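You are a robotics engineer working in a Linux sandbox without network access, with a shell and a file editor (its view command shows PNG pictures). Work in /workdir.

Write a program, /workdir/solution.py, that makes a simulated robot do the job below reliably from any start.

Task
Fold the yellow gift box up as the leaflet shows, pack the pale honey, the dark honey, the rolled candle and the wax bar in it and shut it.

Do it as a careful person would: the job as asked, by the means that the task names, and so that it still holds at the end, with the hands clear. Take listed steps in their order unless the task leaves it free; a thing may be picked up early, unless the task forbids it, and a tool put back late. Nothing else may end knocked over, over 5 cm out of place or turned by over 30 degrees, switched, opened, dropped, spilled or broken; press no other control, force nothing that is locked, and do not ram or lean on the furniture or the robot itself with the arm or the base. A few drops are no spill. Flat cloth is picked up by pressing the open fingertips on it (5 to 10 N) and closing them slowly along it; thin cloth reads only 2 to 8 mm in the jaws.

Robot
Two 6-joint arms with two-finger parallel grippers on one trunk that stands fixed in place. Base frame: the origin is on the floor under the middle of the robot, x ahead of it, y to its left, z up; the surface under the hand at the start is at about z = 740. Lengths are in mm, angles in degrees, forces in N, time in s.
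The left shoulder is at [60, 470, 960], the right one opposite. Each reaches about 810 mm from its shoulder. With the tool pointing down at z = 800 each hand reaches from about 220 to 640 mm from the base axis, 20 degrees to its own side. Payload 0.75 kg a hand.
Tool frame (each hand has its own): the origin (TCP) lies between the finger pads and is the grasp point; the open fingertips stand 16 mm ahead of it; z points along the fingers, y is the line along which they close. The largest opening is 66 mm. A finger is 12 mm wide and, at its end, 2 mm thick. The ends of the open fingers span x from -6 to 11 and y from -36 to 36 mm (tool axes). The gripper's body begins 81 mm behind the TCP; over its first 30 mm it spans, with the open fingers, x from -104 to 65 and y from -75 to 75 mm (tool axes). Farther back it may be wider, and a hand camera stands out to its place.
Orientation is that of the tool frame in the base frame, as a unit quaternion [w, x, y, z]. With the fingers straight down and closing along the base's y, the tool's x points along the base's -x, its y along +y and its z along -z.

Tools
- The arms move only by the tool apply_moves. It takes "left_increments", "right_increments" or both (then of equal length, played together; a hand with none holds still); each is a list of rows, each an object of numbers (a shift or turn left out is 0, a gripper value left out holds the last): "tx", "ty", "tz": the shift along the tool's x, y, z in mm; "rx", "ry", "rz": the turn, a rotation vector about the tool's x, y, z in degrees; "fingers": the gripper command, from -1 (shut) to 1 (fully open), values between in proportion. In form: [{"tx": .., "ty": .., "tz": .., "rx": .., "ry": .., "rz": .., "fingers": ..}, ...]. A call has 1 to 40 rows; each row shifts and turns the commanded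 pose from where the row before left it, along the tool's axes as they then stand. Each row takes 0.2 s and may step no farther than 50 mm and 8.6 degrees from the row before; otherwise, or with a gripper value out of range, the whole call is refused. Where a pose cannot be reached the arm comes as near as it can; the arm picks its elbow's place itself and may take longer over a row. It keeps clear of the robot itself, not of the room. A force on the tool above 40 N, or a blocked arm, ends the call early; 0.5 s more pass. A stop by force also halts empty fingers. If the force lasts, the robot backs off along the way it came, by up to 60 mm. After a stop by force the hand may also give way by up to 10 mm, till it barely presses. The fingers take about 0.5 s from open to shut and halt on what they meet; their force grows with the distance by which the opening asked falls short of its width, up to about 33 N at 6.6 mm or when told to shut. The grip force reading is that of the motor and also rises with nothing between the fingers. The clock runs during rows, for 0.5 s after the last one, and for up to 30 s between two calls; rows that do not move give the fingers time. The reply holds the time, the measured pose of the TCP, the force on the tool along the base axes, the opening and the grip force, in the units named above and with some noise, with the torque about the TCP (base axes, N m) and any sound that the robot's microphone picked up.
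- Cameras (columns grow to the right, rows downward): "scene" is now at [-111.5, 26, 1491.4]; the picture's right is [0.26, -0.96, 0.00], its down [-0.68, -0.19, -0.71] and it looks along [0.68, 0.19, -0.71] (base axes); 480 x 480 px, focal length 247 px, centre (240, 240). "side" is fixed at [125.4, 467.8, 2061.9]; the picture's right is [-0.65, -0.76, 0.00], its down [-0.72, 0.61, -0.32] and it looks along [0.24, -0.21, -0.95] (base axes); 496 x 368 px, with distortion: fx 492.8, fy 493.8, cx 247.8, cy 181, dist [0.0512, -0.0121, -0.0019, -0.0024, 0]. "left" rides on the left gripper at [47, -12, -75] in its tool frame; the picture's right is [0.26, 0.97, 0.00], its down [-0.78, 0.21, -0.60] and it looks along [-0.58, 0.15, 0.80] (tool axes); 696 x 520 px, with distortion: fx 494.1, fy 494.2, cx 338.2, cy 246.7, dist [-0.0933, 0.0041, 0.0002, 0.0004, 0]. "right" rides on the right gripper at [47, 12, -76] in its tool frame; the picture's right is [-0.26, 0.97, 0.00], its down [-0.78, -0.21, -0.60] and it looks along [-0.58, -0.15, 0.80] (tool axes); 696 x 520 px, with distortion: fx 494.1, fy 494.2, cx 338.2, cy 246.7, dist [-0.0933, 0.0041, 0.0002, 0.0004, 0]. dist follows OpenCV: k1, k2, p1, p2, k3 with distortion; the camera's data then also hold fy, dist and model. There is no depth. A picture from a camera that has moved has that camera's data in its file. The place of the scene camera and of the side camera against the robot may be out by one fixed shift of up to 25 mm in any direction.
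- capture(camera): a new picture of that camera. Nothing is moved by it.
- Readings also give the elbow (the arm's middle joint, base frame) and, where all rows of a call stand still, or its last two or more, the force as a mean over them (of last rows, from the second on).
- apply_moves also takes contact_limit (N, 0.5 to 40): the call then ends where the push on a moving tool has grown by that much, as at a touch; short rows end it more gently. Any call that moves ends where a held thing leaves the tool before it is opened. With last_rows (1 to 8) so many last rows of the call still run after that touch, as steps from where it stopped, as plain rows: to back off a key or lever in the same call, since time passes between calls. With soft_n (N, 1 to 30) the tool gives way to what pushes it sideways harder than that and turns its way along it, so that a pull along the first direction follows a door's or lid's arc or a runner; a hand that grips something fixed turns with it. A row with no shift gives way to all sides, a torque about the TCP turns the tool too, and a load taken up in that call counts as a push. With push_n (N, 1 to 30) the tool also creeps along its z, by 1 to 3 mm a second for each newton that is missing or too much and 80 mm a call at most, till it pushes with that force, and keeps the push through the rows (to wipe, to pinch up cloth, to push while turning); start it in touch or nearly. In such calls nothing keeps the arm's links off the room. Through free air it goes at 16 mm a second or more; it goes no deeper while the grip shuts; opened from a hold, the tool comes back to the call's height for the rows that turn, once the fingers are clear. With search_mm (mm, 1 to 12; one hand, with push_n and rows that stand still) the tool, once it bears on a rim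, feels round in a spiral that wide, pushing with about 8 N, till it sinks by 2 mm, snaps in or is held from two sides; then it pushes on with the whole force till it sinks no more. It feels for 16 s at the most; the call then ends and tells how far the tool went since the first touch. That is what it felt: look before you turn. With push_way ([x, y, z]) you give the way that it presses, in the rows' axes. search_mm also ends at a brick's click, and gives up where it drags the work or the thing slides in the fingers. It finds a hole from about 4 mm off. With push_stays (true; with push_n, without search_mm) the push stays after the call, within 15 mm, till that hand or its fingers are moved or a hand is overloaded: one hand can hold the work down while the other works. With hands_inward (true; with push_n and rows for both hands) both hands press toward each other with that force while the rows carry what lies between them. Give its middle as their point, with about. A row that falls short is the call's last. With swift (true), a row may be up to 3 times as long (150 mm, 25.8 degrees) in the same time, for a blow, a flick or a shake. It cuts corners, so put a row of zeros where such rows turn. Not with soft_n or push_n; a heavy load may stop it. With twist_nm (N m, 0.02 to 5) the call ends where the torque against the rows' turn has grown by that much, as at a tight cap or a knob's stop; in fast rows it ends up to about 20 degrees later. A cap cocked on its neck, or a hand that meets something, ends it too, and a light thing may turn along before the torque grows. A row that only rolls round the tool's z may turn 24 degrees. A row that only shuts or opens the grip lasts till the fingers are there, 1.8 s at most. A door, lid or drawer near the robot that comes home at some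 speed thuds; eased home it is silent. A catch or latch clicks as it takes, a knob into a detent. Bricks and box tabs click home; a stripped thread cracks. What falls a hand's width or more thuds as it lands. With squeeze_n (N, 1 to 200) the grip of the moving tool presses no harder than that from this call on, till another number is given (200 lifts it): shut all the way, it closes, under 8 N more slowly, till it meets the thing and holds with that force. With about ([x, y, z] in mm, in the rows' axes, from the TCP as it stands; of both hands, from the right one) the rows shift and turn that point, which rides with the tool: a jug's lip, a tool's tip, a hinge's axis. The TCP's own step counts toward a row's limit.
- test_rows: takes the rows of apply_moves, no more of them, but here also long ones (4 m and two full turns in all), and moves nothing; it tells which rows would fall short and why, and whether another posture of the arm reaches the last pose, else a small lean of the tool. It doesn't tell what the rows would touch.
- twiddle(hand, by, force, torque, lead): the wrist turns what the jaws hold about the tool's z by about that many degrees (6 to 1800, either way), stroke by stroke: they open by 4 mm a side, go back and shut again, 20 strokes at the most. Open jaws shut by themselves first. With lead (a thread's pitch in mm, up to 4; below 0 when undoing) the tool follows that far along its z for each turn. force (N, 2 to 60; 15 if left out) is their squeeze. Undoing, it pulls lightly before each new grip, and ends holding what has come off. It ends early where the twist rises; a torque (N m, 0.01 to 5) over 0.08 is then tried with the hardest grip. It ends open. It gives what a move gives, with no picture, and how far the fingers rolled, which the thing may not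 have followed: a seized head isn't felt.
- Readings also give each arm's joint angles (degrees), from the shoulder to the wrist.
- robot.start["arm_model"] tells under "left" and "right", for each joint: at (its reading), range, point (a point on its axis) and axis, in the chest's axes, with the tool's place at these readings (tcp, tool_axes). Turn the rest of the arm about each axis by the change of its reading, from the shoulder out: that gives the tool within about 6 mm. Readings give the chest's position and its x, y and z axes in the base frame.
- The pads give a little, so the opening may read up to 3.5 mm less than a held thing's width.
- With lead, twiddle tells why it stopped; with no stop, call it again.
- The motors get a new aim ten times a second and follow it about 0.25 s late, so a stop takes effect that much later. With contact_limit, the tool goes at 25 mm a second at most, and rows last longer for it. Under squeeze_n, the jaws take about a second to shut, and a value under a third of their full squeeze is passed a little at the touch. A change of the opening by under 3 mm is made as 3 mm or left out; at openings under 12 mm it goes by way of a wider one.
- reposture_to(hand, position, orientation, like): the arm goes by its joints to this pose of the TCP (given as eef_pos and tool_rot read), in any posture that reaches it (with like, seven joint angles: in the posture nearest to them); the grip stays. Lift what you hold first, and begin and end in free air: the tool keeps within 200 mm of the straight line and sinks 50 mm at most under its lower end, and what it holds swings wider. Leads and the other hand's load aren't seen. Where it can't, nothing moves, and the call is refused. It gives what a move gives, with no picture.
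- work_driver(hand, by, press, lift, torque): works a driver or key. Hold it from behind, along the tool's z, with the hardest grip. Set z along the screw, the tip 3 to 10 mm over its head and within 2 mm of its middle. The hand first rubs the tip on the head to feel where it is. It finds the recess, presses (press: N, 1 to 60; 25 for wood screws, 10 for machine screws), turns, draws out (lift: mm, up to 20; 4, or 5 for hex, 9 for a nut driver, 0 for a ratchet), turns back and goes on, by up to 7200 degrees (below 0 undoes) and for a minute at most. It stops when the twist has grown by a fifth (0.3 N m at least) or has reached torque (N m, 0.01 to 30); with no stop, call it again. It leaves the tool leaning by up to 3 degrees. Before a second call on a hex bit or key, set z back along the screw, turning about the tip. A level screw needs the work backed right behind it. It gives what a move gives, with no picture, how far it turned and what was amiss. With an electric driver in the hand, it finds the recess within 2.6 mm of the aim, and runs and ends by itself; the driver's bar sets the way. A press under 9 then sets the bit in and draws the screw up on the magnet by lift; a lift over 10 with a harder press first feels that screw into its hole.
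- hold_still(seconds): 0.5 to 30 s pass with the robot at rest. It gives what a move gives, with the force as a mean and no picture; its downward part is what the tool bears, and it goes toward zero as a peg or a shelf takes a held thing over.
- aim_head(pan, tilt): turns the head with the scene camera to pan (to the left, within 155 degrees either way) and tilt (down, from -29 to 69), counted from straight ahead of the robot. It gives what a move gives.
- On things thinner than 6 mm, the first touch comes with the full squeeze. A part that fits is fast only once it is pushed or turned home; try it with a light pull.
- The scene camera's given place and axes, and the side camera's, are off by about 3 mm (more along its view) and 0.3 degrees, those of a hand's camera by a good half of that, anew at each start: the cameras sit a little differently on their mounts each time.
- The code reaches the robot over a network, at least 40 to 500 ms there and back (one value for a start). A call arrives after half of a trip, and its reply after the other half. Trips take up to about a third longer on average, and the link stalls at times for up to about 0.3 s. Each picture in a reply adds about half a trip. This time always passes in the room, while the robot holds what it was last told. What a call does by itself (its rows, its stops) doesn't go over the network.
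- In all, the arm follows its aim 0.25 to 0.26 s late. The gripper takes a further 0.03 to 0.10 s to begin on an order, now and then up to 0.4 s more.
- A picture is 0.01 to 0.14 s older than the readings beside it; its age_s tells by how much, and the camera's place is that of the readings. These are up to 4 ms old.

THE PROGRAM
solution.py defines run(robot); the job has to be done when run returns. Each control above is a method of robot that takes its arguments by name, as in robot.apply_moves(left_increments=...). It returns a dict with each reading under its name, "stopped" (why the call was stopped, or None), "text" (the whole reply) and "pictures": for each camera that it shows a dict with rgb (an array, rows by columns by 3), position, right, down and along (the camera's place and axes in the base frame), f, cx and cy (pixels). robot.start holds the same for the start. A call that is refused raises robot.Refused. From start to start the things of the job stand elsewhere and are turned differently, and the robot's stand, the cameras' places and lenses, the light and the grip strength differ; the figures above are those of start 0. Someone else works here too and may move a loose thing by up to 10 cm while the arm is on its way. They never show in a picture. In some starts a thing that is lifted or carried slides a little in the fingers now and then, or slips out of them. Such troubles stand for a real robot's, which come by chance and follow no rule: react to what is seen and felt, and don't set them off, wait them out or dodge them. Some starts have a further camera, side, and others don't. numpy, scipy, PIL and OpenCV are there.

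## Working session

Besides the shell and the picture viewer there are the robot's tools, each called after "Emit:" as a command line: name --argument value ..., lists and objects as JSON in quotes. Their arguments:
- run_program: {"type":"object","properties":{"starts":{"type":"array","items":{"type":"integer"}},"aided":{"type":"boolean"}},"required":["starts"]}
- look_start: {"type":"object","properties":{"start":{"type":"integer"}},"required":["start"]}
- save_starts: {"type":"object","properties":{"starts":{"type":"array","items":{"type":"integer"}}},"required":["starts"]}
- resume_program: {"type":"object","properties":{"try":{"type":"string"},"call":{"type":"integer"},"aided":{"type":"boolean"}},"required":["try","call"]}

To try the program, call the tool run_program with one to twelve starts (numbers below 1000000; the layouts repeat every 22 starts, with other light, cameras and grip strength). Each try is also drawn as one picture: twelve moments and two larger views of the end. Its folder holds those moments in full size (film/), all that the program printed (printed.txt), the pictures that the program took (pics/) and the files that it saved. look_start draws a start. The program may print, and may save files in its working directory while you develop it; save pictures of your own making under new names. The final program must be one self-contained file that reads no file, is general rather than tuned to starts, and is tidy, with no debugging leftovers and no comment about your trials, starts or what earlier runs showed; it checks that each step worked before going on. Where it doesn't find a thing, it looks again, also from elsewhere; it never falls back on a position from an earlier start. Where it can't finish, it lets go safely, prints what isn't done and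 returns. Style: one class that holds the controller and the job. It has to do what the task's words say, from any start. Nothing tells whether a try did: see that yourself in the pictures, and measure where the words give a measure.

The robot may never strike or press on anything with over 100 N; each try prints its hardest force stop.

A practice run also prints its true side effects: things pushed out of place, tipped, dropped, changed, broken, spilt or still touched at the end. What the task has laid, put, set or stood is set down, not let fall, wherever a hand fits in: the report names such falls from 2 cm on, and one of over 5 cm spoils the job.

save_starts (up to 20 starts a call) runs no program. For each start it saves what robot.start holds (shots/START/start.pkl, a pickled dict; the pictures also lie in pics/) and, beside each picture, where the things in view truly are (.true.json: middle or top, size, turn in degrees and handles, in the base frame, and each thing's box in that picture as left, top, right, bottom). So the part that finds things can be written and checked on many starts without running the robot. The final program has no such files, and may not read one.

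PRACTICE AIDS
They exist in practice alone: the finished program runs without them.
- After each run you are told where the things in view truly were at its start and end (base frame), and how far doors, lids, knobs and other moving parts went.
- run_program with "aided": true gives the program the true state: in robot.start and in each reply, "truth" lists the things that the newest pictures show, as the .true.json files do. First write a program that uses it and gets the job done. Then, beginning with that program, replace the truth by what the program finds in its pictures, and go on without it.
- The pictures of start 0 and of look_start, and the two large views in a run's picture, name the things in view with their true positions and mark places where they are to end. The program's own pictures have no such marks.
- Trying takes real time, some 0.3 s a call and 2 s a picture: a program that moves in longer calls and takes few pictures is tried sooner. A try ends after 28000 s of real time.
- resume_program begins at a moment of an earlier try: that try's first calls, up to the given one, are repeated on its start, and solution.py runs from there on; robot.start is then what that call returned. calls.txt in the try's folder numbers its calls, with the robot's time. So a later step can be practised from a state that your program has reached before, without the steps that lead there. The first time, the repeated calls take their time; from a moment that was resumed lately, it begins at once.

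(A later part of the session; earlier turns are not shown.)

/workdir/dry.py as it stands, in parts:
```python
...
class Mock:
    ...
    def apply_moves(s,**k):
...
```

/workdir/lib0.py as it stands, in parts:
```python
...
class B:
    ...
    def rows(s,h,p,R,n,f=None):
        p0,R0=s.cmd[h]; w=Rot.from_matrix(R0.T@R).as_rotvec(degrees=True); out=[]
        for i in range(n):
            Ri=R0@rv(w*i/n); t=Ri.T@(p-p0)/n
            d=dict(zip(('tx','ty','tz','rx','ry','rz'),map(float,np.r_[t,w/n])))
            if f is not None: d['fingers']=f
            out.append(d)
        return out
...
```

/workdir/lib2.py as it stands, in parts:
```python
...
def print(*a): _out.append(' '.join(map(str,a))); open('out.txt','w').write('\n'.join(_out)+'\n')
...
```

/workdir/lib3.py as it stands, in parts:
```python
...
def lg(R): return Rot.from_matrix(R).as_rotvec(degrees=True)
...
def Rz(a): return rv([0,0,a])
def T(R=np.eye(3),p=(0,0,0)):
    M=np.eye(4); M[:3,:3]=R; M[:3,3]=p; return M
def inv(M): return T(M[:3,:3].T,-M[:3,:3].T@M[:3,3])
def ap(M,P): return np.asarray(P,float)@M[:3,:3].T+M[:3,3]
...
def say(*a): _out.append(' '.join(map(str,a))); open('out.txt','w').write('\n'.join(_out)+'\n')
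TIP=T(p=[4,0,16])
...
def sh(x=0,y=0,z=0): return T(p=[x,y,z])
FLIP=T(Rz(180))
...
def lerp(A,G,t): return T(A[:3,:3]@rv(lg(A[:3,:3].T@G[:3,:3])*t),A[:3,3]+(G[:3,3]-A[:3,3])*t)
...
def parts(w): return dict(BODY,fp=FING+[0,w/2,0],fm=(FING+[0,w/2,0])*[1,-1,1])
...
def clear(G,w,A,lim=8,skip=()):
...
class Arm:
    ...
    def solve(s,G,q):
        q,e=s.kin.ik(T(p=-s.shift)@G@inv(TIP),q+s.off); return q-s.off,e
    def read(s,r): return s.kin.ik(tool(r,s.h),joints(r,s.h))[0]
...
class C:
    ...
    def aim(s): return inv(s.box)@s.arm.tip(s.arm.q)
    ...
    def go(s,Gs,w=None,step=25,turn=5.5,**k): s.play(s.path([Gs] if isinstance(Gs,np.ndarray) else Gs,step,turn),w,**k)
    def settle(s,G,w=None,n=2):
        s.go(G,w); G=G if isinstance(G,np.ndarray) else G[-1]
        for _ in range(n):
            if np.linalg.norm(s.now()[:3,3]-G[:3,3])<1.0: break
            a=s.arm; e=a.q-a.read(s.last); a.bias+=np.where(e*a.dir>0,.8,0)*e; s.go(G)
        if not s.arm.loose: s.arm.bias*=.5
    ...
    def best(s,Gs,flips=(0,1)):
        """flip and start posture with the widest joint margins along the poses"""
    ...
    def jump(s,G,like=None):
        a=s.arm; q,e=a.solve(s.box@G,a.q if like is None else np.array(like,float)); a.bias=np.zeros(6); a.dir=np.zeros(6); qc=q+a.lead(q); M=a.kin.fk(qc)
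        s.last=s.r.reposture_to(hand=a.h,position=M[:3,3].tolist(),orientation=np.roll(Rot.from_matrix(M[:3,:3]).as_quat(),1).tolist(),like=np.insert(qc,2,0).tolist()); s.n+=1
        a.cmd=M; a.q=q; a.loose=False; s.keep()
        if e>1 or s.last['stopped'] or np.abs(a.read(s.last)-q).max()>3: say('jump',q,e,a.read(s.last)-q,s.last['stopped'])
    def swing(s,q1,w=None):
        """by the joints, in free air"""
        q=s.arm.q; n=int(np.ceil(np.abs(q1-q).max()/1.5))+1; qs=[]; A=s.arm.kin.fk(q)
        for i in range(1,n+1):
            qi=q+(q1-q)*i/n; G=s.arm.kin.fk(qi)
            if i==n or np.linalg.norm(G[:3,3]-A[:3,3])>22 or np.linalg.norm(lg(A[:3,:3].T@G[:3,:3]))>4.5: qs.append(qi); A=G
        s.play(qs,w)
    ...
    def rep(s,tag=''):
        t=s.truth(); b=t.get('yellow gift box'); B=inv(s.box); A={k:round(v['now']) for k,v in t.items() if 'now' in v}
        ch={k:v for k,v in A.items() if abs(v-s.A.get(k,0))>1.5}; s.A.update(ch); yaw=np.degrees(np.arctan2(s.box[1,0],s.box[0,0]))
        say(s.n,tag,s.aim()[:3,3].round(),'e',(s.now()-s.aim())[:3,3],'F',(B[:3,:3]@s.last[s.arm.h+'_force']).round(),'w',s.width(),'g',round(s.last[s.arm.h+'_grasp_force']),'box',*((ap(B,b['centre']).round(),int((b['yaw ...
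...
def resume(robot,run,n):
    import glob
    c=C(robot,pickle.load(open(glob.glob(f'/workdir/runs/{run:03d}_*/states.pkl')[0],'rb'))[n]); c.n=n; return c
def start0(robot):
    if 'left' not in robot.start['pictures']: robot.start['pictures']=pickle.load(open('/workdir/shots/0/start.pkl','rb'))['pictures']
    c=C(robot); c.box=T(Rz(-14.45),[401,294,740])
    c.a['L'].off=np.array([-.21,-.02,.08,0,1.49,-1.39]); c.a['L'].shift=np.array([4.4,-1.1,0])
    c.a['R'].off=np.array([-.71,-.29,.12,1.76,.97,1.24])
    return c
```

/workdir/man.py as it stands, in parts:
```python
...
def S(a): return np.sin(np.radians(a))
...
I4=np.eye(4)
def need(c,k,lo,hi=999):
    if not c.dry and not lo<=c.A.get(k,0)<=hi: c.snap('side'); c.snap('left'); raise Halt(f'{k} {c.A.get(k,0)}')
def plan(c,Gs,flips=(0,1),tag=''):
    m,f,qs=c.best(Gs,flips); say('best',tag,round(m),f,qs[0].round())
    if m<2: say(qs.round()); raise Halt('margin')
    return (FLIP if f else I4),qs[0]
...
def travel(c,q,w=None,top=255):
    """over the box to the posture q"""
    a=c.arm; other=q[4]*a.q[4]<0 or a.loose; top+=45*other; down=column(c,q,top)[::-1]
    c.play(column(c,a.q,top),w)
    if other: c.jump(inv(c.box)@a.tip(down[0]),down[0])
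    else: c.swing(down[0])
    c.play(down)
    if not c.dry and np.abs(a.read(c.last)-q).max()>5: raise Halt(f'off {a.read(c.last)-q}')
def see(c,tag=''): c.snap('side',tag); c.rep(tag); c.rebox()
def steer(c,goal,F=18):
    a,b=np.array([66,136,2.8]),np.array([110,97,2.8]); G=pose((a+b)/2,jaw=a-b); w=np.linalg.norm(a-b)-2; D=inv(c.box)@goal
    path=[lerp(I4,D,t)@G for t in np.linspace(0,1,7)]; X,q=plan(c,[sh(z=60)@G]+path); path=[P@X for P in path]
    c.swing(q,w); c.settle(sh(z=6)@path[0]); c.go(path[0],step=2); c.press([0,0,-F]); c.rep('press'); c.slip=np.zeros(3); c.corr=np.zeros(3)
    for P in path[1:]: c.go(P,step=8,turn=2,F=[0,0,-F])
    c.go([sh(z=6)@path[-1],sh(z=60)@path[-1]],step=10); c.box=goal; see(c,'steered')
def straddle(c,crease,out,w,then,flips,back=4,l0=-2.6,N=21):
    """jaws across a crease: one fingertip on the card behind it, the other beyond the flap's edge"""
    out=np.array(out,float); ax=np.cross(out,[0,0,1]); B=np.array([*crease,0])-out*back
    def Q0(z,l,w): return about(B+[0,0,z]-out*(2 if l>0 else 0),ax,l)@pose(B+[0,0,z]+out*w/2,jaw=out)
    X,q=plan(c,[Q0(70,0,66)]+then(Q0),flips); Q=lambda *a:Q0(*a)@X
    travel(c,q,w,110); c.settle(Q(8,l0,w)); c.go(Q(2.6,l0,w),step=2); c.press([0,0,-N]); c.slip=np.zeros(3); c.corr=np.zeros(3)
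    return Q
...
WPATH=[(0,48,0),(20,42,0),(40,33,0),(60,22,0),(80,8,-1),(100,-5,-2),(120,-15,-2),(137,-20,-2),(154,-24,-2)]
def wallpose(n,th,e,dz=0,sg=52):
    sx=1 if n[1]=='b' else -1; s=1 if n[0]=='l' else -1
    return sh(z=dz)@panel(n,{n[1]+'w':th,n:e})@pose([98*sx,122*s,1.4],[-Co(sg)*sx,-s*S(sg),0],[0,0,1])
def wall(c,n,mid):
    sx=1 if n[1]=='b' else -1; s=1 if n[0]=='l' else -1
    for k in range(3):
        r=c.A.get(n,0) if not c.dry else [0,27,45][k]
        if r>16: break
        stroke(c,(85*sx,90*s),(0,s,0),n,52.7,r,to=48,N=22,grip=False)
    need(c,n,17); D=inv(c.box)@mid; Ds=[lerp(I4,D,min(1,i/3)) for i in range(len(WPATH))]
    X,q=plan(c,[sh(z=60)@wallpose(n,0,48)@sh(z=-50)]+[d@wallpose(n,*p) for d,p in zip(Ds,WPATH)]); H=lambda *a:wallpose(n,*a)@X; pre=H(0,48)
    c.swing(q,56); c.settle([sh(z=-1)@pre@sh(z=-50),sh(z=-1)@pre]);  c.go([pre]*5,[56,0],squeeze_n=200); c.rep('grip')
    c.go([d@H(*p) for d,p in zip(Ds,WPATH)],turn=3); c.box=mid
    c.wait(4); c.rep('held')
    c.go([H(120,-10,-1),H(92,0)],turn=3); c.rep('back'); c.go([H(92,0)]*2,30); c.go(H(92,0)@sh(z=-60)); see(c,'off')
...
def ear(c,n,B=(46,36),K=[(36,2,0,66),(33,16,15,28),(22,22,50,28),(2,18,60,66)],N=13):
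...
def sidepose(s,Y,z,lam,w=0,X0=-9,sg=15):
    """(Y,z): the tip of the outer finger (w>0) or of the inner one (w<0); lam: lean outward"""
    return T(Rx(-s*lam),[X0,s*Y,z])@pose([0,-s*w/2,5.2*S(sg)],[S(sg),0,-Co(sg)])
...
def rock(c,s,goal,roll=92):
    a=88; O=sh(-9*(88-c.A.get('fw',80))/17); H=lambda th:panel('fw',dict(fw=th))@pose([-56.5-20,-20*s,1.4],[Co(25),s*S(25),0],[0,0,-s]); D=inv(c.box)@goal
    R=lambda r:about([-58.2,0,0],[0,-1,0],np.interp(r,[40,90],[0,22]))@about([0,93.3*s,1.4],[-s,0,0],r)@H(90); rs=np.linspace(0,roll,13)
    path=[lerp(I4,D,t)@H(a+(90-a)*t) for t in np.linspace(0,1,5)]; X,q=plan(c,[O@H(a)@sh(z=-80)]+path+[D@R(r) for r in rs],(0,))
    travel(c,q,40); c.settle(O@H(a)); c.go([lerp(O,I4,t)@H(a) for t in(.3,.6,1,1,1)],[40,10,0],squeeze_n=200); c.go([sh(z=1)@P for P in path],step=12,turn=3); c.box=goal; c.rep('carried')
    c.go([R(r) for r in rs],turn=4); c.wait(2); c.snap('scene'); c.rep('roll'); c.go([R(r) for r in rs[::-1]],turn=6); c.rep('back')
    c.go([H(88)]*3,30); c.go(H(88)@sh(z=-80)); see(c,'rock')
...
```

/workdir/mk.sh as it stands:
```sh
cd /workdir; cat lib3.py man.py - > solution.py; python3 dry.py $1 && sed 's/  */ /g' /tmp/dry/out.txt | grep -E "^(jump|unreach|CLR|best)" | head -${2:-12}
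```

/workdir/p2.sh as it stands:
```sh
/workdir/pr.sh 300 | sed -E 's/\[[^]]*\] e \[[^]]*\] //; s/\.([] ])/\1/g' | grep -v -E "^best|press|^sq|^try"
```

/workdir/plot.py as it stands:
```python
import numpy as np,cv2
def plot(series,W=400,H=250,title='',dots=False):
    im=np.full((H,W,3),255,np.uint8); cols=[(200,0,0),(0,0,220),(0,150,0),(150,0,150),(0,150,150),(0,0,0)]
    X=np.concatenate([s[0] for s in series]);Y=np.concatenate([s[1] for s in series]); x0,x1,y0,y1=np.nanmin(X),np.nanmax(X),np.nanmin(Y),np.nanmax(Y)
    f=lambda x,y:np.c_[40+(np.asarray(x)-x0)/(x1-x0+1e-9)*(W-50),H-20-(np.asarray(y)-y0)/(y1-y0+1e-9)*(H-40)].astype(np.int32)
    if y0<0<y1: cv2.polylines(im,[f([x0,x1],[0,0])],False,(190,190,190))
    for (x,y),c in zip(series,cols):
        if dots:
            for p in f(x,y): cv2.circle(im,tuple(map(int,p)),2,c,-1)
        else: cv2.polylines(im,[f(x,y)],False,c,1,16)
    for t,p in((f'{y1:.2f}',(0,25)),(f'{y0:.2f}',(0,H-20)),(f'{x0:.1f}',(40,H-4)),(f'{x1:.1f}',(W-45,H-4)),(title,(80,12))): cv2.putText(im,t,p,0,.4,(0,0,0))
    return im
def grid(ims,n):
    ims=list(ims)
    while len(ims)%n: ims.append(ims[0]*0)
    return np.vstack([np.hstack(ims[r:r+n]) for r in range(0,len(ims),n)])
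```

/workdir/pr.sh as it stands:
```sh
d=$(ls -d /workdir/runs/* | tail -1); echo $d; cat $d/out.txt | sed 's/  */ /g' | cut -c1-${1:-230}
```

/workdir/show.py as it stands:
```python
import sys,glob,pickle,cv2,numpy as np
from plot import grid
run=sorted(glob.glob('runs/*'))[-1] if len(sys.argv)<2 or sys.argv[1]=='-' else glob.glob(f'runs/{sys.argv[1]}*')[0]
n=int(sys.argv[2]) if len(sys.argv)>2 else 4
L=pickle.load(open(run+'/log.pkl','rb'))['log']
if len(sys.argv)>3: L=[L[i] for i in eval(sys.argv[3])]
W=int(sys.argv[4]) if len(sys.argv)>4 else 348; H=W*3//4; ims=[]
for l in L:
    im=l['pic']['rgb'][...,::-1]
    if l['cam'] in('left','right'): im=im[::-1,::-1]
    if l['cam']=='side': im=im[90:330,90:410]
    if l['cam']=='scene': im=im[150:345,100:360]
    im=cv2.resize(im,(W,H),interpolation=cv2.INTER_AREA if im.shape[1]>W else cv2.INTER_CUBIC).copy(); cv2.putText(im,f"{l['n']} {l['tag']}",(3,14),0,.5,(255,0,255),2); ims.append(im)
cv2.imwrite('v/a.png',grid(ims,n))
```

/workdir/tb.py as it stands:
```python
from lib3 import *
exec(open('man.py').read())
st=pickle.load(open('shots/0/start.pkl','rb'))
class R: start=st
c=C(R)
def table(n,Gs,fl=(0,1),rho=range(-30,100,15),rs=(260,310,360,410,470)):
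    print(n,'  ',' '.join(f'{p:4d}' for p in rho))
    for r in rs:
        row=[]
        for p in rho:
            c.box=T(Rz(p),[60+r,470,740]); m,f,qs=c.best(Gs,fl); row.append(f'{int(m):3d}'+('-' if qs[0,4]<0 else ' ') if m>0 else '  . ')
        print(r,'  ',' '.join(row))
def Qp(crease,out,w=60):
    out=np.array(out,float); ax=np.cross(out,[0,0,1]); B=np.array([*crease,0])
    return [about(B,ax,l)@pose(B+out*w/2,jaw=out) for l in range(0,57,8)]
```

```bash
cd /workdir && cat > t17.py <<'E'
from tb import *
kw=dict(rho=range(-30,100,15),rs=(310,360,410))
table('lbe end',[wallpose('lbe',*p) for p in WPATH[4:]],(0,),**kw)
table('lbe start',[wallpose('lbe',0,48)@sh(z=-50)]+[wallpose('lbe',*p) for p in WPATH[:2]],(0,),**kw)
table('lfe stroke',Qp((-85,90),(0,1,0))[:7],**kw)
for f in(1,):
    table('lfe wall %d'%f,[wallpose('lfe',0,48)@sh(z=-50)]+[wallpose('lfe',*p) for p in WPATH],(f,),**kw)
    for p in WPATH[::2]: print(p,clear(wallpose('lfe',*p)@(FLIP if f else I4),3,dict(bw=90,fw=p[0],lfe=p[1]),20,skip=('lfe',)))
for rho,r in((45,330),(0,360)):
    c.box=T(Rz(rho),[60+r,470,740]); print(c.best([wallpose('lbe',*p) for p in WPATH[::4]],(0,))[2])
P=np.vstack(list(parts(56).values()))
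for yaw in(0,-12,-25):
  for dz in(0,-50):
    Q=ap(T(Rz(yaw),[0,0,740])@wallpose('lfe',0,48)@FLIP@sh(z=dz),P); print(yaw,dz,Q[Q[:,2]<845][:,0].min())
E
python3 t17.py
```

```text
lbe end     -30  -15    0   15   30   45   60   75   90
310      9   16   23   29   34   20    7    .    . 
360      .    7   17   25   32   25   12    .    . 
410      .    .    9   20   28   32   19    .    . 
lbe start     -30  -15    0   15   30   45   60   75   90
310      .    .    .    2   14   23   25   29-  21 
360      .    .    .    .    5   18   20   29-  26 
410      .    .    .    .    .   11   16-  29-  32-
lfe stroke     -30  -15    0   15   30   45   60   75   90
310     16   18   19   18   14   12   12   14   17 
360     19   23   25   23   20   18   18   19   22 
410     24   29   31   29   26   24   23   25   23 
lfe wall 1     -30  -15    0   15   30   45   60   75   90
310      8   14   20   19    5    .    .    .    . 
360      .    6   15   21    4    .    .    .    . 
410      .    .    7   17    7    .    .    .    . 
(0, 48, 0) {}
(40, 33, 0) {}
(80, 8, -1) {'mount/table': 15}
(120, -15, -2) {}
(154, -24, -2) {'rail/table': 18, 'rail/liw': 18, 'cam/lbe': 16, 'cam/llw': 10}
[[-44.2  47.7  90.7  32.4  88.  150.4]
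 [-56.5  28.4 131.7  64.9  57.6  36.1]
 [-59.1  30.6 154.4 108.8  57.6 -87.4]]
[[-21.1  84.8  11.2  22.2 134.3 152. ]
 [-35.   52.   75.7  39.8  88.3  53.2]
 [-42.8  42.3 105.1  60.5  68.3 -47.3]]
0 0 -246.41571380933678
0 -50 -253.80941415200024
-12 0 -192.26399734632798
-12 -50 -212.25485248400133
-25 0 -148.80329400085466
-25 -50 -156.83620944388358
```

```bash
cd /workdir && cat lay.py | head -40; cat > t17.py <<'E'
from tb import *
kw=dict(rho=range(-15,100,15),rs=(260,310,360,410,460))
for sg,e0 in((65,40),(80,36)):
    table(f'lbe start {sg}',[wallpose('lbe',0,e0,0,sg)@sh(z=-45),wallpose('lbe',0,e0,0,sg),wallpose('lbe',20,e0-4,0,sg)],(0,),**kw)
    for th in(0,20,40,60,80,100,120,137,154):
        ok=[e for e in range(-60,70,3) if not any('table' in k and k[0]!='f' or 'llw' in k and v<5 or 'iw' in k for k,v in clear(wallpose('lbe',th,e,0,sg),3,dict(bw=th,lbe=e),12,skip=('lbe',)).items())]
        print(th,(min(ok),max(ok)) if ok else None,end='; ')
    print()
E
python3 t17.py
```

```text
from lib1 import *
from plot import grid
import json,glob
def things(n):
    T={}
    for f in glob.glob(f'shots/{n}/pics/*.true.json'):
        for t in json.load(open(f))['things']: T[t['name']]=t
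    return T
if __name__=='__main__':
    ims=[]; s_=.24
    for n in range(20):
        s=pickle.load(open(f'shots/{n}/start.pkl','rb')); t=things(n); b=t.get('yellow gift box inside'); o=t.get('honey gift fittings board')
        if b:
            c=np.array(b['top'][:2])-[60,470]; az=np.degrees(np.arctan2(c[1],c[0]))
            print(n,b['top'][:2],b['yaw']+90,'r',round(np.hypot(*c)),'az',round(az),'rel',round(b['yaw']+90-az),'board',o and o['centre'][:2],o and o['yaw'])
        p=s['pictures']['side']; Y,X=np.meshgrid(np.arange(900,-400,-1/s_),np.arange(1000,0,-1/s_))
        uv=proj(p,ap(inv(campose(p)),np.stack([X,Y,X*0+740],-1))).astype(np.float32)
        im=cv2.remap(p['rgb'][...,::-1].copy(),uv[...,0],uv[...,1],cv2.INTER_CUBIC)
        for y in(470,-470):
            cc=(int((900-y)*s_),int(940*s_)); cv2.circle(im,cc,4,(0,0,255),-1); cv2.circle(im,cc,int(700*s_),(0,0,255),1)
        cv2.line(im,(0,int(815*s_)),(400,int(815*s_)),(255,0,0),1); cv2.putText(im,str(n),(3,18),0,.6,(255,0,255),2); ims.append(im)
    cv2.imwrite('v/a.png',grid(ims,5))
lbe start 65     -15    0   15   30   45   60   75   90
260      1   10   17   24   29   34   25   12 
310      .    .   10   20   27   32   28   13 
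360      .    .    .   14   23   30   32   16 
410      .    .    .    6   19   27   34   23-
460      .    .    .    .   13   23   31   30-
0 (39, 69); 20 (27, 69); 40 (21, 69); 60 (27, 69); 80 None; 100 None; 120 (-60, -27); 137 (-60, -21); 154 (-60, -24); 
lbe start 80     -15    0   15   30   45   60   75   90
260      9   16   22   28   32   31   18    7 
310      .    8   18   25   30   34   19    6-
360      .    .   11   21   28   34   23-   9-
410      .    .    2   16   24   31   29-  15-
460      .    .    .    9   20   28   35-  23-
0 (36, 69); 20 (30, 69); 40 (36, 69); 60 (57, 69); 80 None; 100 None; 120 (-60, -57); 137 (-60, -36); 154 (-60, -30); 
```

```bash
cd /workdir && python3 lay.py | sed 's/\.0//g'
```

```text
0 [405, 293] -14 r 388 az -27 rel 13 board [474, -84] 146
1 [457, 289] 20 r 436 az -25 rel 45 board [551, -37] 132
2 [409, 413] -25 r 354 az -9 rel -16 board None None
3 [290, 341] -4 r 264 az -29 rel 25 board [372, -36] -141
4 [371, 289] 13 r 360 az -30 rel 43 board [405, -93] -16
5 [296, 276] 13 r 306 az -39 rel 52 board None None
6 [335, 348] 0 r 301 az -24 rel 24 board None None
7 [428, 283] -22 r 413 az -27 rel 5 board [443, -144] 44
8 [298, 207] -14 r 355 az -48 rel 34 board [324, -162] 141
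9 [433, 186] 39 r 469 az -37 rel 76 board [439, -135] 167
10 [418, 264] 7 r 413 az -30 rel 37 board [350, -168] 167
11 [357, 103] -23 r 472 az -51 rel 28 board [316, -238] 21
12 [381, 286] -29 r 370 az -30 rel 1 board None None
13 [354, 410] 0 r 300 az -12 rel 12 board None None
14 [307, 408] 17 r 255 az -14 rel 31 board [374, 50] 152
15 [255, 295] -4 r 262 az -42 rel 38 board None None
16 [367, 253] 41 r 376 az -35 rel 76 board [508, -70] -94
17 [384, 300] 6 r 366 az -28 rel 34 board None None
18 [406, 238] 21 r 417 az -34 rel 55 board None None
19 [269, 339] 17 r 247 az -32 rel 49 board None None
```

View /workdir/v/a.png

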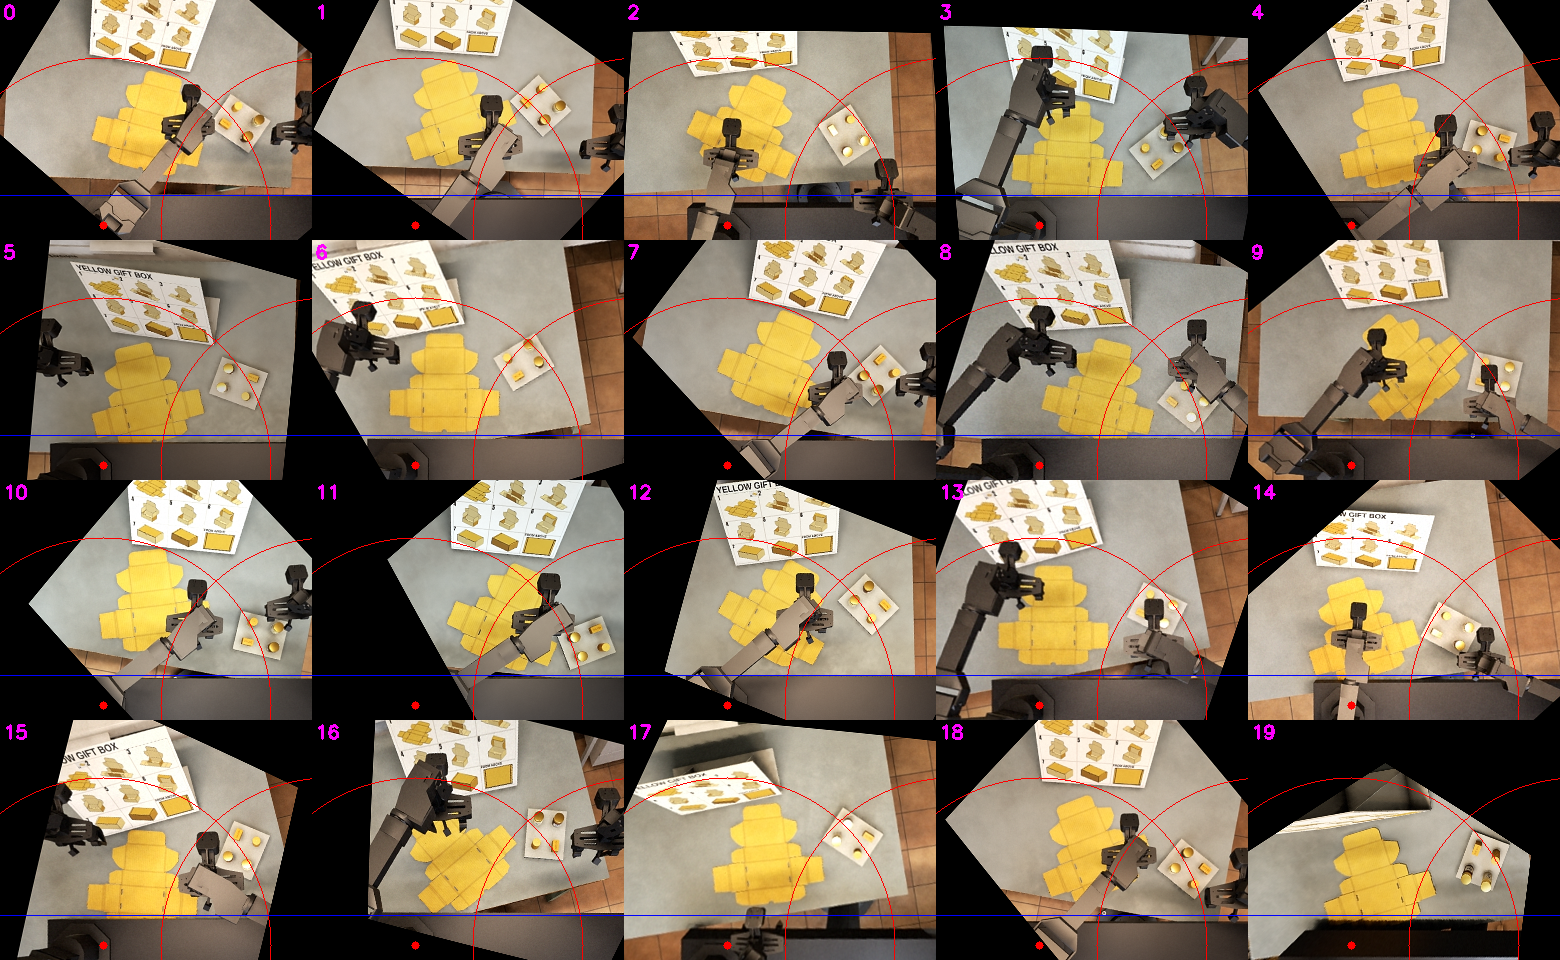

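```bash
cd /workdir && python3 - <<'E'
s=open('/workdir/man.py').read()
s=s.replace("Ds=[lerp(I4,D,min(1,i/3)) for i in range(len(WPATH))]","path=[wallpose(n,*p) for p in WPATH[:-2]]+[sh(z=3*(0<t<1))@lerp(I4,D,t)@wallpose(n,*WPATH[-2]) for t in np.linspace(0,1,7 if sx>0 else 1)]+[D@wallpose(n,*WPATH[-1])]")
s=s.replace("+[d@wallpose(n,*p) for d,p in zip(Ds,WPATH)]);","+path+[D@wallpose(n,92,0)],(int(sx<0),));").replace("c.go([d@H(*p) for d,p in zip(Ds,WPATH)],turn=3)","c.go([G@X for G in path],turn=3,step=15)").replace("c.swing(q,56); c.settle([sh(z=-1)","travel(c,q,56,110); c.settle([sh(z=-1)")
s=s.replace("    travel(c,q,w,110); c.settle(Q(8,l0,w))","    travel(c,q,w,110 if c.A.get('bw',0)<20 else 200); c.settle(Q(8,l0,w))").replace("to=48,N=22,grip=False","to=48,N=22,grip=False,flips=(0,1) if sx>0 else (1,)")
open('/workdir/man.py','w').write(s)
E
cat > full.txt <<'E'
W=T(Rz(-10),[425,390,740])
def job(robot):
    c=start0(robot); c.jump(c.aim())
    steer(c,T(Rz(30),[385,340,740])); wall(c,'lbe',W); need(c,'bw',80); wall(c,'lfe',c.box); need(c,'fw',80)
    for n in('lfe','rfe','rbe','lbe'): ear(c,n)
    for s in(-1,1): rock(c,s,W)
E
./mk.sh < full.txt | head -20
```

```text
dry ok 49
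best 32 1 [ 11. 31. 92. 0. 55. -134.]
best 28 0 [ -3. 13. 122. 0. 43. 28.]
best 16 0 [-28. 38. 89. 34. 96. 159.]
best -7 1 [-10. 8. 131. 180. -43. -19.]
```

```bash
cd /workdir && sed -i 's/flips=(0,1) if sx>0 else (1,)/flips=(0,)/' man.py; ./mk.sh < full.txt | head -20
```

```text
dry ok 194
best 32 1 [ 11. 31. 92. 0. 55. -134.]
best 28 0 [ -3. 13. 122. 0. 43. 28.]
best 16 0 [-28. 38. 89. 34. 96. 159.]
best 27 0 [-10. 9. 129. 0. 41. -18.]
best 15 1 [-55. 11. 140. 58. 65. -92.]
best lfe 27 0 [-32. 31. 101. 28. 73. 39.]
best rfe 25 1 [ 55. 34. 96. -27. 76. -36.]
best rbe 6 1 [ 50. 54. 62. 148. -99. -38.]
best lbe 11 0 [ -27. 50. 70. -146. -95. 40.]
best 30 0 [ -13. 10. 125. 29. 55. -131.]
best 33 0 [ 38. 12. 122. -27. 58. 136.]
```

Emit:
resume_program --try "053_start0" --call 1 --aided true

```text
start 0: the program ran to its end; ended at 313 s after 143 calls; force stops 2, the hardest at 50 N; side effects: none; picture: runs/060_start0/film.png
truly, at the start (base frame, mm): yellow gift box middle [401.0, 294.0, 741.0], turned -104.0 degrees; pale honey middle [479.0, -148.0, 767.0], turned 146.0 degrees; yellow gift box inside top [405.0, 293.0, 743.0], turned -104.0 degrees; dark honey middle [413.0, -103.0, 767.0], turned 146.0 degrees; rolled candle middle [536.0, -65.0, 765.0], turned 146.0 degrees; wax bar middle [469.0, -20.0, 758.0], turned -124.0 degrees; yellow gift box right outer wall middle [370.0, 173.0, 741.0], turned to -0.0 degrees (shut 90.0, open 0.0); yellow gift box right front ear middle [288.0, 204.0, 741.0], turned to -0.0 degrees (shut 90.0, open 0.0); honey gift fittings board middle [474.0, -84.0, 744.0], turned 146.0 degrees; yellow gift box right wall top middle [361.0, 139.0, 741.0], turned to 0.0 degrees (shut 90.0, open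 0.0); yellow gift box front wall middle [316.0, 316.0, 741.0], turned to 0.0 degrees (shut 90.0, open 0.0); yellow gift box right back ear middle [456.0, 161.0, 741.0], turned to 0.0 degrees (shut 90.0, open 0.0); yellow gift box right inner wall middle [353.0, 106.0, 741.0], turned to 0.0 degrees (shut 90.0, open 0.0); yellow gift box back wall middle [486.0, 272.0, 741.0], turned to -0.0 degrees (shut 90.0, open 0.0); yellow gift box left front ear middle [345.0, 427.0, 741.0], turned to -0.0 degrees (shut 90.0, open 0.0); yellow gift box left outer wall middle [432.0, 415.0, 741.0], turned to -0.0 degrees (shut 90.0, open 0.0)
truly, at the end (base frame, mm): yellow gift box middle [450.0, 398.0, 742.0], turned -94.0 degrees; pale honey middle [479.0, -148.0, 767.0], turned 146.0 degrees; yellow gift box inside top [454.0, 398.0, 743.0], turned -94.0 degrees; dark honey middle [413.0, -103.0, 767.0], turned 146.0 degrees; rolled candle middle [536.0, -65.0, 765.0], turned 146.0 degrees; wax bar middle [469.0, -20.0, 758.0], turned -124.0 degrees; yellow gift box right front ear middle [399.0, 309.0, 779.0], turned to 84.7 degrees (shut 90.0, open 0.0); yellow gift box right lid wing middle [531.0, 287.0, 855.0], turned to 1.0 degrees (shut 90.0, open 0.0); yellow gift box right outer wall middle [442.0, 273.0, 742.0], turned to -0.0 degrees (shut 90.0, open 0.0); yellow gift box right wall top middle [439.0, 238.0, 742.0], turned to 0.5 degrees (shut 90.0, open 0.0); yellow gift box right back ear middle [511.0, 279.0, 769.0], turned to -9.0 degrees (shut 90.0, open 0.0); yellow gift box right inner wall middle [437.0, 204.0, 742.0], turned to -0.1 degrees (shut 90.0, open 0.0); yellow gift box front wall middle [382.0, 403.0, 770.0], turned to 67.6 degrees (shut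 90.0, open 0.0); yellow gift box lid middle [539.0, 392.0, 855.0], turned to -0.6 degrees (shut 90.0, open 0.0); yellow gift box back wall middle [515.0, 393.0, 772.0], turned to 74.4 degrees (shut 90.0, open 0.0); yellow gift box tuck flap middle [561.0, 390.0, 934.0], turned to 0.5 degrees (shut 90.0, open 0.0)
truly, parts that move: yellow gift box right outer wall turns from 90 (shut) to 0 (open) degrees: -0 at the start, -0 to 0.3 on the way, -0 at the end; yellow gift box right front ear turns from 90 (shut) to 0 (open) degrees: -0 at the start, -6.3 to 147.7 on the way, 84.7 at the end; yellow gift box right wall top turns from 90 (shut) to 0 (open) degrees: 0 at the start, -0.1 to 0.5 on the way, 0.5 at the end; yellow gift box front wall turns from 90 (shut) to 0 (open) degrees: 0 at the start, 0 to 144.7 on the way, 67.6 at the end; yellow gift box right back ear turns from 90 (shut) to 0 (open) degrees: 0 at the start, -9 to 0 on the way, -9 at the end; yellow gift box right inner wall turns from 90 (shut) to 0 (open) degrees: 0 at the start, -0.2 to 0 on the way, -0.1 at the end; yellow gift box back wall turns from 90 (shut) to 0 (open) degrees: -0 at the start, -0 to 145.9 on the way, 74.4 at the end; yellow gift box left front ear turns from 90 (shut) to 0 (open) degrees: -0 at the start, -19.3 to 145.6 on the way, 83.2 at the end
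```

```bash
cd /workdir && ./p2.sh
```

```text
/workdir/runs/060_start0
15 steered F [ 0 -0 -6] w 57.1 g 0 box [-9 -0 2] -8 0 
34 text: ['heard: thud']
35 lbe F [ 8 -3 -2] w 63.5 g 0 box [ 0 -10 2] 0 0 lbe=26
42 grip F [ 5 -1 -0] w 2.0 g 33 box [ 1 -7 2] 0 0 lbe=46
46 held F [6 3 4] w 2.9 g 33 box [-1 -6 4] -1 2 lbe=-22 low=2 lfe=2 bw=146
47 back F [-8 -5 5] w 1.8 g 33 box [-7 -4 12] -5 5 lbe=4 lwt=2 bw=92
50 off F [-8 -7 3] w 29.9 g 0 box [-7 -3 1] -5 0 bw=85
64 STOP stopped in row 2 (left hand): the force on the tool passed its limit at 50 N (the readings are from after the 
67 lfe F [ 1 1 -0] w 63.4 g 0 box [ 1 -4 2] 1 0 lfe=6 low=0 bw=83
85 STOP stopped in row 2 (left hand): the force on the tool passed its limit at 48 N (the readings are from after the 
86 text: ['heard: thud']
88 lfe F [-4 -2 -1] w 63.4 g 0 box [19 17 1] 3 0 lfe=29 lwt=0 bw=77
95 grip F [2 0 0] w 2.0 g 33 box [-0 -1 2] 0 0 lfe=46 bw=75
98 held F [-7 -4 9] w 2.3 g 33 box [31 4 2] 9 1 lfe=-19 fw=145
99 back F [ 6 5 -5] w 1.8 g 33 box [18 4 25] 9 9 lfe=9 low=2 lwt=4 liw=3 fw=92 rfe=-6
102 off F [-5 -6 2] w 29.9 g 0 box [18 8 1] 10 0 liw=1 lfe=3 lwt=1 fw=84
119 top F [ 5 0 14] w 65.0 g 0 box [-2 1 1] 0 0 lfe=145 fw=74
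122 lfe F [-1 0 -5] w 24.7 g 0 box [-2 -0 2] 1 0 lfe=84
140 top F [ 7 -4 12] w 64.6 g 0 box [11 6 1] 0 0 rfe=148 fw=60
143 rfe F [-0 -1 -5] w 25.7 g 0 box [13 7 2] -1 0 rfe=85 fw=68
[[ 45 63 43 147 -107 -42]
 [ 40 60 62 146 -92 -37]
 [ 41 59 64 146 -91 -33]
 [ 41 57 67 146 -90 -29]
 [ 41 56 69 145 -89 -25]
 [ 42 55 71 145 -88 -21]
 [ 43 52 77 143 -83 -8]
 [ 44 50 82 141 -78 4]
 [ 45 47 88 137 -73 15]
 [ 45 45 93 133 -69 25]
 [ 45 42 97 132 -63 29]
 [ 44 40 101 130 -57 34]
 [ 43 37 105 128 -51 39]
 [ 42 35 109 124 -46 45]
 [ 40 33 112 123 -40 46]
 [ 38 31 115 123 -35 47]
 [ 35 29 117 122 -29 48]
 [ 32 28 119 122 -24 49]]
HALT margin
```

```bash
cd /workdir && grep -E "^sq|press" runs/060*/out.txt | sed 's/  */ /g'; python3 show.py - 4 "range(len(L))" 300
```

```text
7 press [ 88. 116. 3.] e [ 0.8 -0.6 -0.4] F [ 5. 0. 19.] w 56.9 g 0 box [ 0. -0. 2.] 0 0 
sq:0,55.8,g10,F-5,22,s1.2 3:6,55.6,g8,F-7,20,s0.9 10:14,55.3,g10,F-9,18,s0.7 18:22,54.7,g8,F-10,21,s0.4 26:31,54.2,g6,F-9,21,s0.1 34:39,52.7,g7,F-9,20,s0.8 42:47,51.7,g7,F-11,22,s1.0 48:52,50.8,g5,F-9,21,s2.0 o:27,62.6,g0,F7,6,s2.0
sq:1,55.6,g5,F-9,33,s-0.0 3:7,55.4,g5,F-7,17,s-0.2 10:15,55.1,g9,F-7,12,s-0.7 18:23,52.9,g6,F-7,12,s-2.0 26:6,47.5,g0,F-3,21,s-4.6 LOST o:6,59.8,g0,F-3,21,s-2.6
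sq:6,55.6,g6,F-8,27,s-0.0 3:12,55.4,g6,F-7,14,s-0.5 10:20,54.9,g8,F-7,15,s-1.3 18:26,49.5,g4,F-4,10,s-3.2 26:34,49.3,g3,F-3,27,s-4.6 34:42,49.3,g3,F-6,24,s-5.5 42:50,49.3,g3,F-9,21,s-5.5 48:56,49.3,g3,F-7,22,s-5.6 o:29,61.7,g0,F-7,22,s-5.3
110 press [-43. 124. 6.] e [ 1.2 0.8 -0.7] F [ 4. 4. 16.] w 65.9 g 0 box [0. 0. 1.] 0 0 low=0
131 press [ -43. -124. 6.] e [ 1.7 -2.2 -0.8] F [ 4. -3. 14.] w 66.1 g 0 box [14. 8. 2.] 0 0 rbe=-9 fw=67
```

View /workdir/v/a.png

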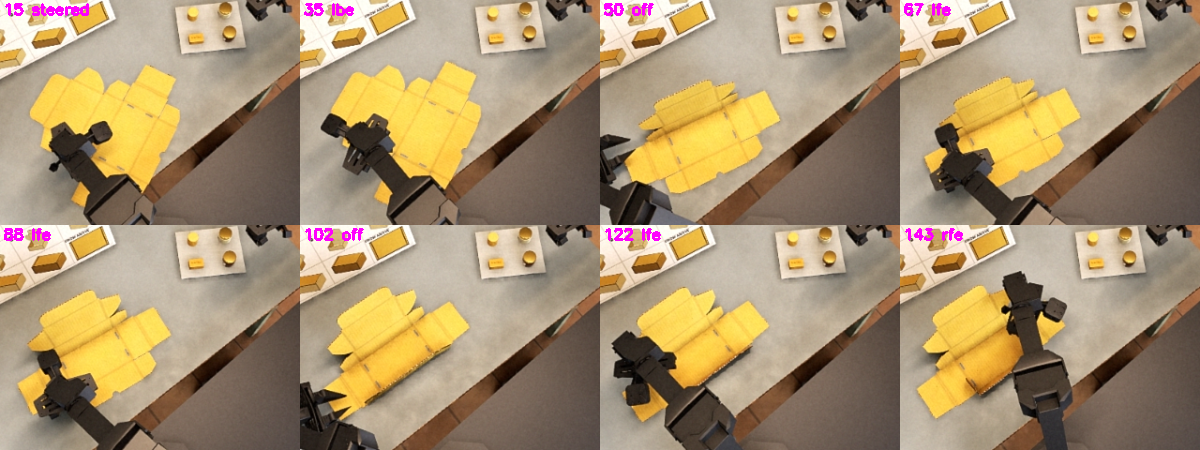

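```bash
cd /workdir && grep -l push_n *.py runs/*/*.py runs/*/calls.txt 2>/dev/null | head; ls runs/060_start0 | head -20; grep -h push_n runs/*/calls.txt | cut -c1-200 | head -8
```

```text
calls.txt
film
film.png
log.pkl
out.txt
pics
printed.txt
solution.py
states.pkl
```

```bash
cd /workdir && cat >> man.py <<'E'
def push(c,Gs,w,N,**k):
    """rows relative to the aim, the robot keeping a downward push"""
    a=c.arm; A=c.aim(); rows=[]; ws=np.interp(np.linspace(0,1,len(Gs)+1)[1:],np.linspace(0,1,np.size(w)),np.atleast_1d(w)); way=A[:3,:3].T@[0,0,-1]
    for G,u in zip(Gs,ws):
        D=inv(A@inv(TIP))@G@inv(TIP); A=G; a.f=min(1,u/33-1); rows.append(dict(zip(('tx','ty','tz','rx','ry','rz','fingers'),map(float,np.r_[D[:3,3],lg(D[:3,:3]),a.f]))))
    t=c.last['clock']; c.last=c.r.apply_moves(**{a.h+'_increments':rows},**(dict(push_n=N,push_way=way.tolist(),push_stays=True) if N else {}),**k); c.n+=1; a.q=a.solve(c.box@A,a.q)[0]; a.loose=True
    ex=[l for l in c.last['text'].split('\n') if l and not l.startswith(('left','right','clock','chest','head'))]; say(round(c.last['clock']-t,1),ex)
def pry(c,n,N=15,to=46,drag=12):
    sx=1 if n[1]=='b' else -1; s=1 if n[0]=='l' else -1; P=lambda z,l,w,d=0:sidepose(s,86-d,z,l,-w,85*sx,0)
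    X,q=plan(c,[P(70,0,60)]+[P(2,-l,60) for l in range(0,to,5)],(0,)); travel(c,q,60,200); c.settle(P(8,2,60)); c.go(P(3,2,60),step=2)
    push(c,[P(3,2,60)]*3,60,N); c.rep('push'); push(c,[P(3,2,u,d) for u,d in((58,1),(56,2),(56,3),(56,3))],52,N,squeeze_n=8); c.rep('sq')
    for l0,l1 in((-2,10),(10,28),(28,to)):
        push(c,[P(3+2*S(l),-l,56,3+drag*(l+2)/to) for l in np.linspace(l0,l1,7)[1:]],48,N,squeeze_n=8); c.rep(l1)
    push(c,[P(4.4,-to,u,3.5+drag) for u in(61,66,66)],66,8); c.rep('open'); G=c.aim(); push(c,[sh(z=z)@G for z in(6,14,25,40)],66,0); c.rep('up'); c.jump(P(90,0,60)); see(c,n)
E
./mk.sh <<'E'
def job(robot):
    c=resume(robot,60,50)
    if c.dry: c.jump(c.aim())
    pry(c,'lfe')
E
```

```text
dry ok 15
best 26 0 [ -9. 9. 128. 0. 41. -23.]
```

Emit:
resume_program --try "060_start0" --call 51 --aided true

```text
start 0: the program ran to its end; ended at 142 s after 14 calls; force stops 1, the hardest at 51 N; side effects: none; picture: runs/061_start0/film.png
truly, at the start (base frame, mm): yellow gift box middle [401.0, 294.0, 741.0], turned -104.0 degrees; pale honey middle [479.0, -148.0, 767.0], turned 146.0 degrees; yellow gift box inside top [405.0, 293.0, 743.0], turned -104.0 degrees; dark honey middle [413.0, -103.0, 767.0], turned 146.0 degrees; rolled candle middle [536.0, -65.0, 765.0], turned 146.0 degrees; wax bar middle [469.0, -20.0, 758.0], turned -124.0 degrees; yellow gift box right outer wall middle [370.0, 173.0, 741.0], turned to -0.0 degrees (shut 90.0, open 0.0); yellow gift box right front ear middle [288.0, 204.0, 741.0], turned to -0.0 degrees (shut 90.0, open 0.0); honey gift fittings board middle [474.0, -84.0, 744.0], turned 146.0 degrees; yellow gift box right wall top middle [361.0, 139.0, 741.0], turned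 to 0.0 degrees (shut 90.0, open 0.0); yellow gift box front wall middle [316.0, 316.0, 741.0], turned to 0.0 degrees (shut 90.0, open 0.0); yellow gift box right back ear middle [456.0, 161.0, 741.0], turned to 0.0 degrees (shut 90.0, open 0.0); yellow gift box right inner wall middle [353.0, 106.0, 741.0], turned to 0.0 degrees (shut 90.0, open 0.0); yellow gift box back wall middle [486.0, 272.0, 741.0], turned to -0.0 degrees (shut 90.0, open 0.0); yellow gift box left front ear middle [345.0, 427.0, 741.0], turned to -0.0 degrees (shut 90.0, open 0.0); yellow gift box left outer wall middle [432.0, 415.0, 741.0], turned to -0.0 degrees (shut 90.0, open 0.0)
truly, at the end (base frame, mm): yellow gift box middle [404.0, 392.0, 742.0], turned -102.0 degrees; pale honey middle [479.0, -148.0, 767.0], turned 146.0 degrees; yellow gift box inside top [408.0, 391.0, 743.0], turned -102.0 degrees; dark honey middle [413.0, -103.0, 767.0], turned 146.0 degrees; rolled candle middle [536.0, -65.0, 765.0], turned 146.0 degrees; wax bar middle [469.0, -20.0, 758.0], turned -124.0 degrees; yellow gift box left front ear middle [343.0, 522.0, 744.0], turned to 5.9 degrees (shut 90.0, open 0.0); yellow gift box left outer wall middle [430.0, 514.0, 742.0], turned to 0.1 degrees (shut 90.0, open 0.0); yellow gift box left wall top middle [437.0, 548.0, 742.0], turned to 0.7 degrees (shut 90.0, open 0.0); yellow gift box left inner wall middle [445.0, 581.0, 742.0], turned to 0.2 degrees (shut 90.0, open 0.0); yellow gift box left back ear middle [487.0, 491.0, 771.0], turned to 3.2 degrees (shut 90.0, open 0.0); yellow gift box left lid wing middle [502.0, 478.0, 858.0], turned to 1.1 degrees (shut 90.0, open 0.0); yellow gift box front wall middle [318.0, 410.0, 742.0], turned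 to -0.4 degrees (shut 90.0, open 0.0); yellow gift box back wall middle [465.0, 379.0, 773.0], turned to 79.6 degrees (shut 90.0, open 0.0); yellow gift box lid middle [480.0, 375.0, 858.0], turned to 0.1 degrees (shut 90.0, open 0.0); yellow gift box tuck flap middle [495.0, 372.0, 939.0], turned to 0.6 degrees (shut 90.0, open 0.0)
truly, parts that move: yellow gift box right outer wall turns from 90 (shut) to 0 (open) degrees: -0 at the start, -0 to -0 on the way, -0 at the end; yellow gift box right front ear turns from 90 (shut) to 0 (open) degrees: -0 at the start, -0 to 0.1 on the way, 0.1 at the end; yellow gift box right wall top turns from 90 (shut) to 0 (open) degrees: 0 at the start, 0 to 0 on the way, 0 at the end; yellow gift box front wall turns from 90 (shut) to 0 (open) degrees: 0 at the start, -1.9 to 1 on the way, -0.4 at the end; yellow gift box right back ear turns from 90 (shut) to 0 (open) degrees: 0 at the start, 0 to 0 on the way, 0 at the end; yellow gift box right inner wall turns from 90 (shut) to 0 (open) degrees: 0 at the start, 0 to 0 on the way, 0 at the end; yellow gift box back wall turns from 90 (shut) to 0 (open) degrees: -0 at the start, -0 to 145.9 on the way, 79.6 at the end; yellow gift box left front ear turns from 90 (shut) to 0 (open) degrees: -0 at the start, -0 to 15.6 on the way, 5.9 at the end
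```

```bash
cd /workdir && ./pr.sh 400
```

```text
/workdir/runs/061_start0
best 26 0 [ -9. 9. 128. 0. 41. -23.]
1.5 []
56 push [-85. 116. 2.] e [-0.6 0.2 -0.6] F [-6. -0. 25.] w 59.9 g 1 box [-0. 0. 2.] 0 0 
1.7 []
57 sq [-85. 111. 2.] e [-0.5 2.8 -0.6] F [ 0. 5. 17.] w 55.4 g 9 box [-0. 0. 2.] 0 0 
2.0 []
58 10 [-85. 107. 8.] e [-0.3 5.5 -0.3] F [-2. 2. 24.] w 55.1 g 7 box [-0. 0. 2.] 0 0 lfe=16
2.2 []
59 28 [-85. 100. 17.] e [ 1.2 8.8 -2.3] F [-6. -2. 22.] w 47.5 g 0 box [ 1. -1. 2.] 0 0 lfe=6 low=0
2.1 []
60 46 [-85. 90. 25.] e [ 1.2 13. -4.2] F [-6. 4. 23.] w 46.3 g 0 box [ 1. -1. 2.] 0 0 
1.1 ['stops so far: 1, the hardest at 51 N', 'stopped in row 2 (left hand): the force on the tool passed its limit at 51 N (the readings are from after the stop); the commanded pose is now the measured one']
61 open [-85. 93. 28.] e [ 1.7 13.7 -0.6] F [-1. -0. 0.] w 59.8 g 0 box [1. 1. 2.] 0 1 
1.7 ['stops so far: 1, the hardest at 51 N']
62 up [-85. 93. 68.] e [-0.4 12.2 -9.2] F [ 5. 0. -7.] w 66.1 g 0 box [-1. -3. 25.] 0 4 fw=-2 bw=82
64 lfe [-85. 116. 90.] e [-4.9 -2.4 -6.4] F [ 1. -1. -5.] w 66.1 g 0 box [-15. 1. 2.] 2 0 fw=0 bw=80
```

```bash
cd /workdir && python3 - <<'E'
s=open('/workdir/man.py').read()
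a=s.index("def pry(")
s=s[:a]+'''def pry(c,n,N=15,to=46):
    sx=1 if n[1]=='b' else -1; s=1 if n[0]=='l' else -1; P=lambda z,l,w,d=0:sidepose(s,85-d,z,l,-w,85*sx,0)
    X,q=plan(c,[P(70,0,61)]+[P(2,-l,61) for l in range(0,to,5)],(0,)); travel(c,q,61,200); c.settle(P(8,3,61)); c.go(P(3,3,61),step=2)
    push(c,[P(3,3,61)]*3,61,N); c.rep('push'); push(c,[P(3,3,u,d) for u,d in((59,1),(57,2),(57,2),(57,2))],52,N,squeeze_n=8); c.rep('sq')
    for l0,l1 in((-3,3),(3,22),(22,to),(to,to),(to,18)):
        push(c,[P(3+2*S(l),-l,57,2+l/10) for l in np.linspace(l0,l1,7)[1:]],49,N,squeeze_n=8 if l0<0 else 5); c.rep(l1)
    G=c.aim(); push(c,[G@sh(z=-z) for z in(3,8,14,25,40)],62,0); c.rep('up'); c.jump(P(90,0,60)); see(c,n)
'''
s=s.replace("say(round(c.last['clock']-t,1),ex)","ex and say(ex)")
open('/workdir/man.py','w').write(s)
E
./mk.sh <<'E'
def job(robot):
    c=resume(robot,60,50)
    if c.dry: c.jump(c.aim())
    pry(c,'lfe'); pry(c,'rfe')
E
```

```text
dry ok 32
best 26 0 [ -9. 9. 128. 0. 41. -23.]
best 26 0 [ 35. 8. 130. 0. 40. 22.]
```

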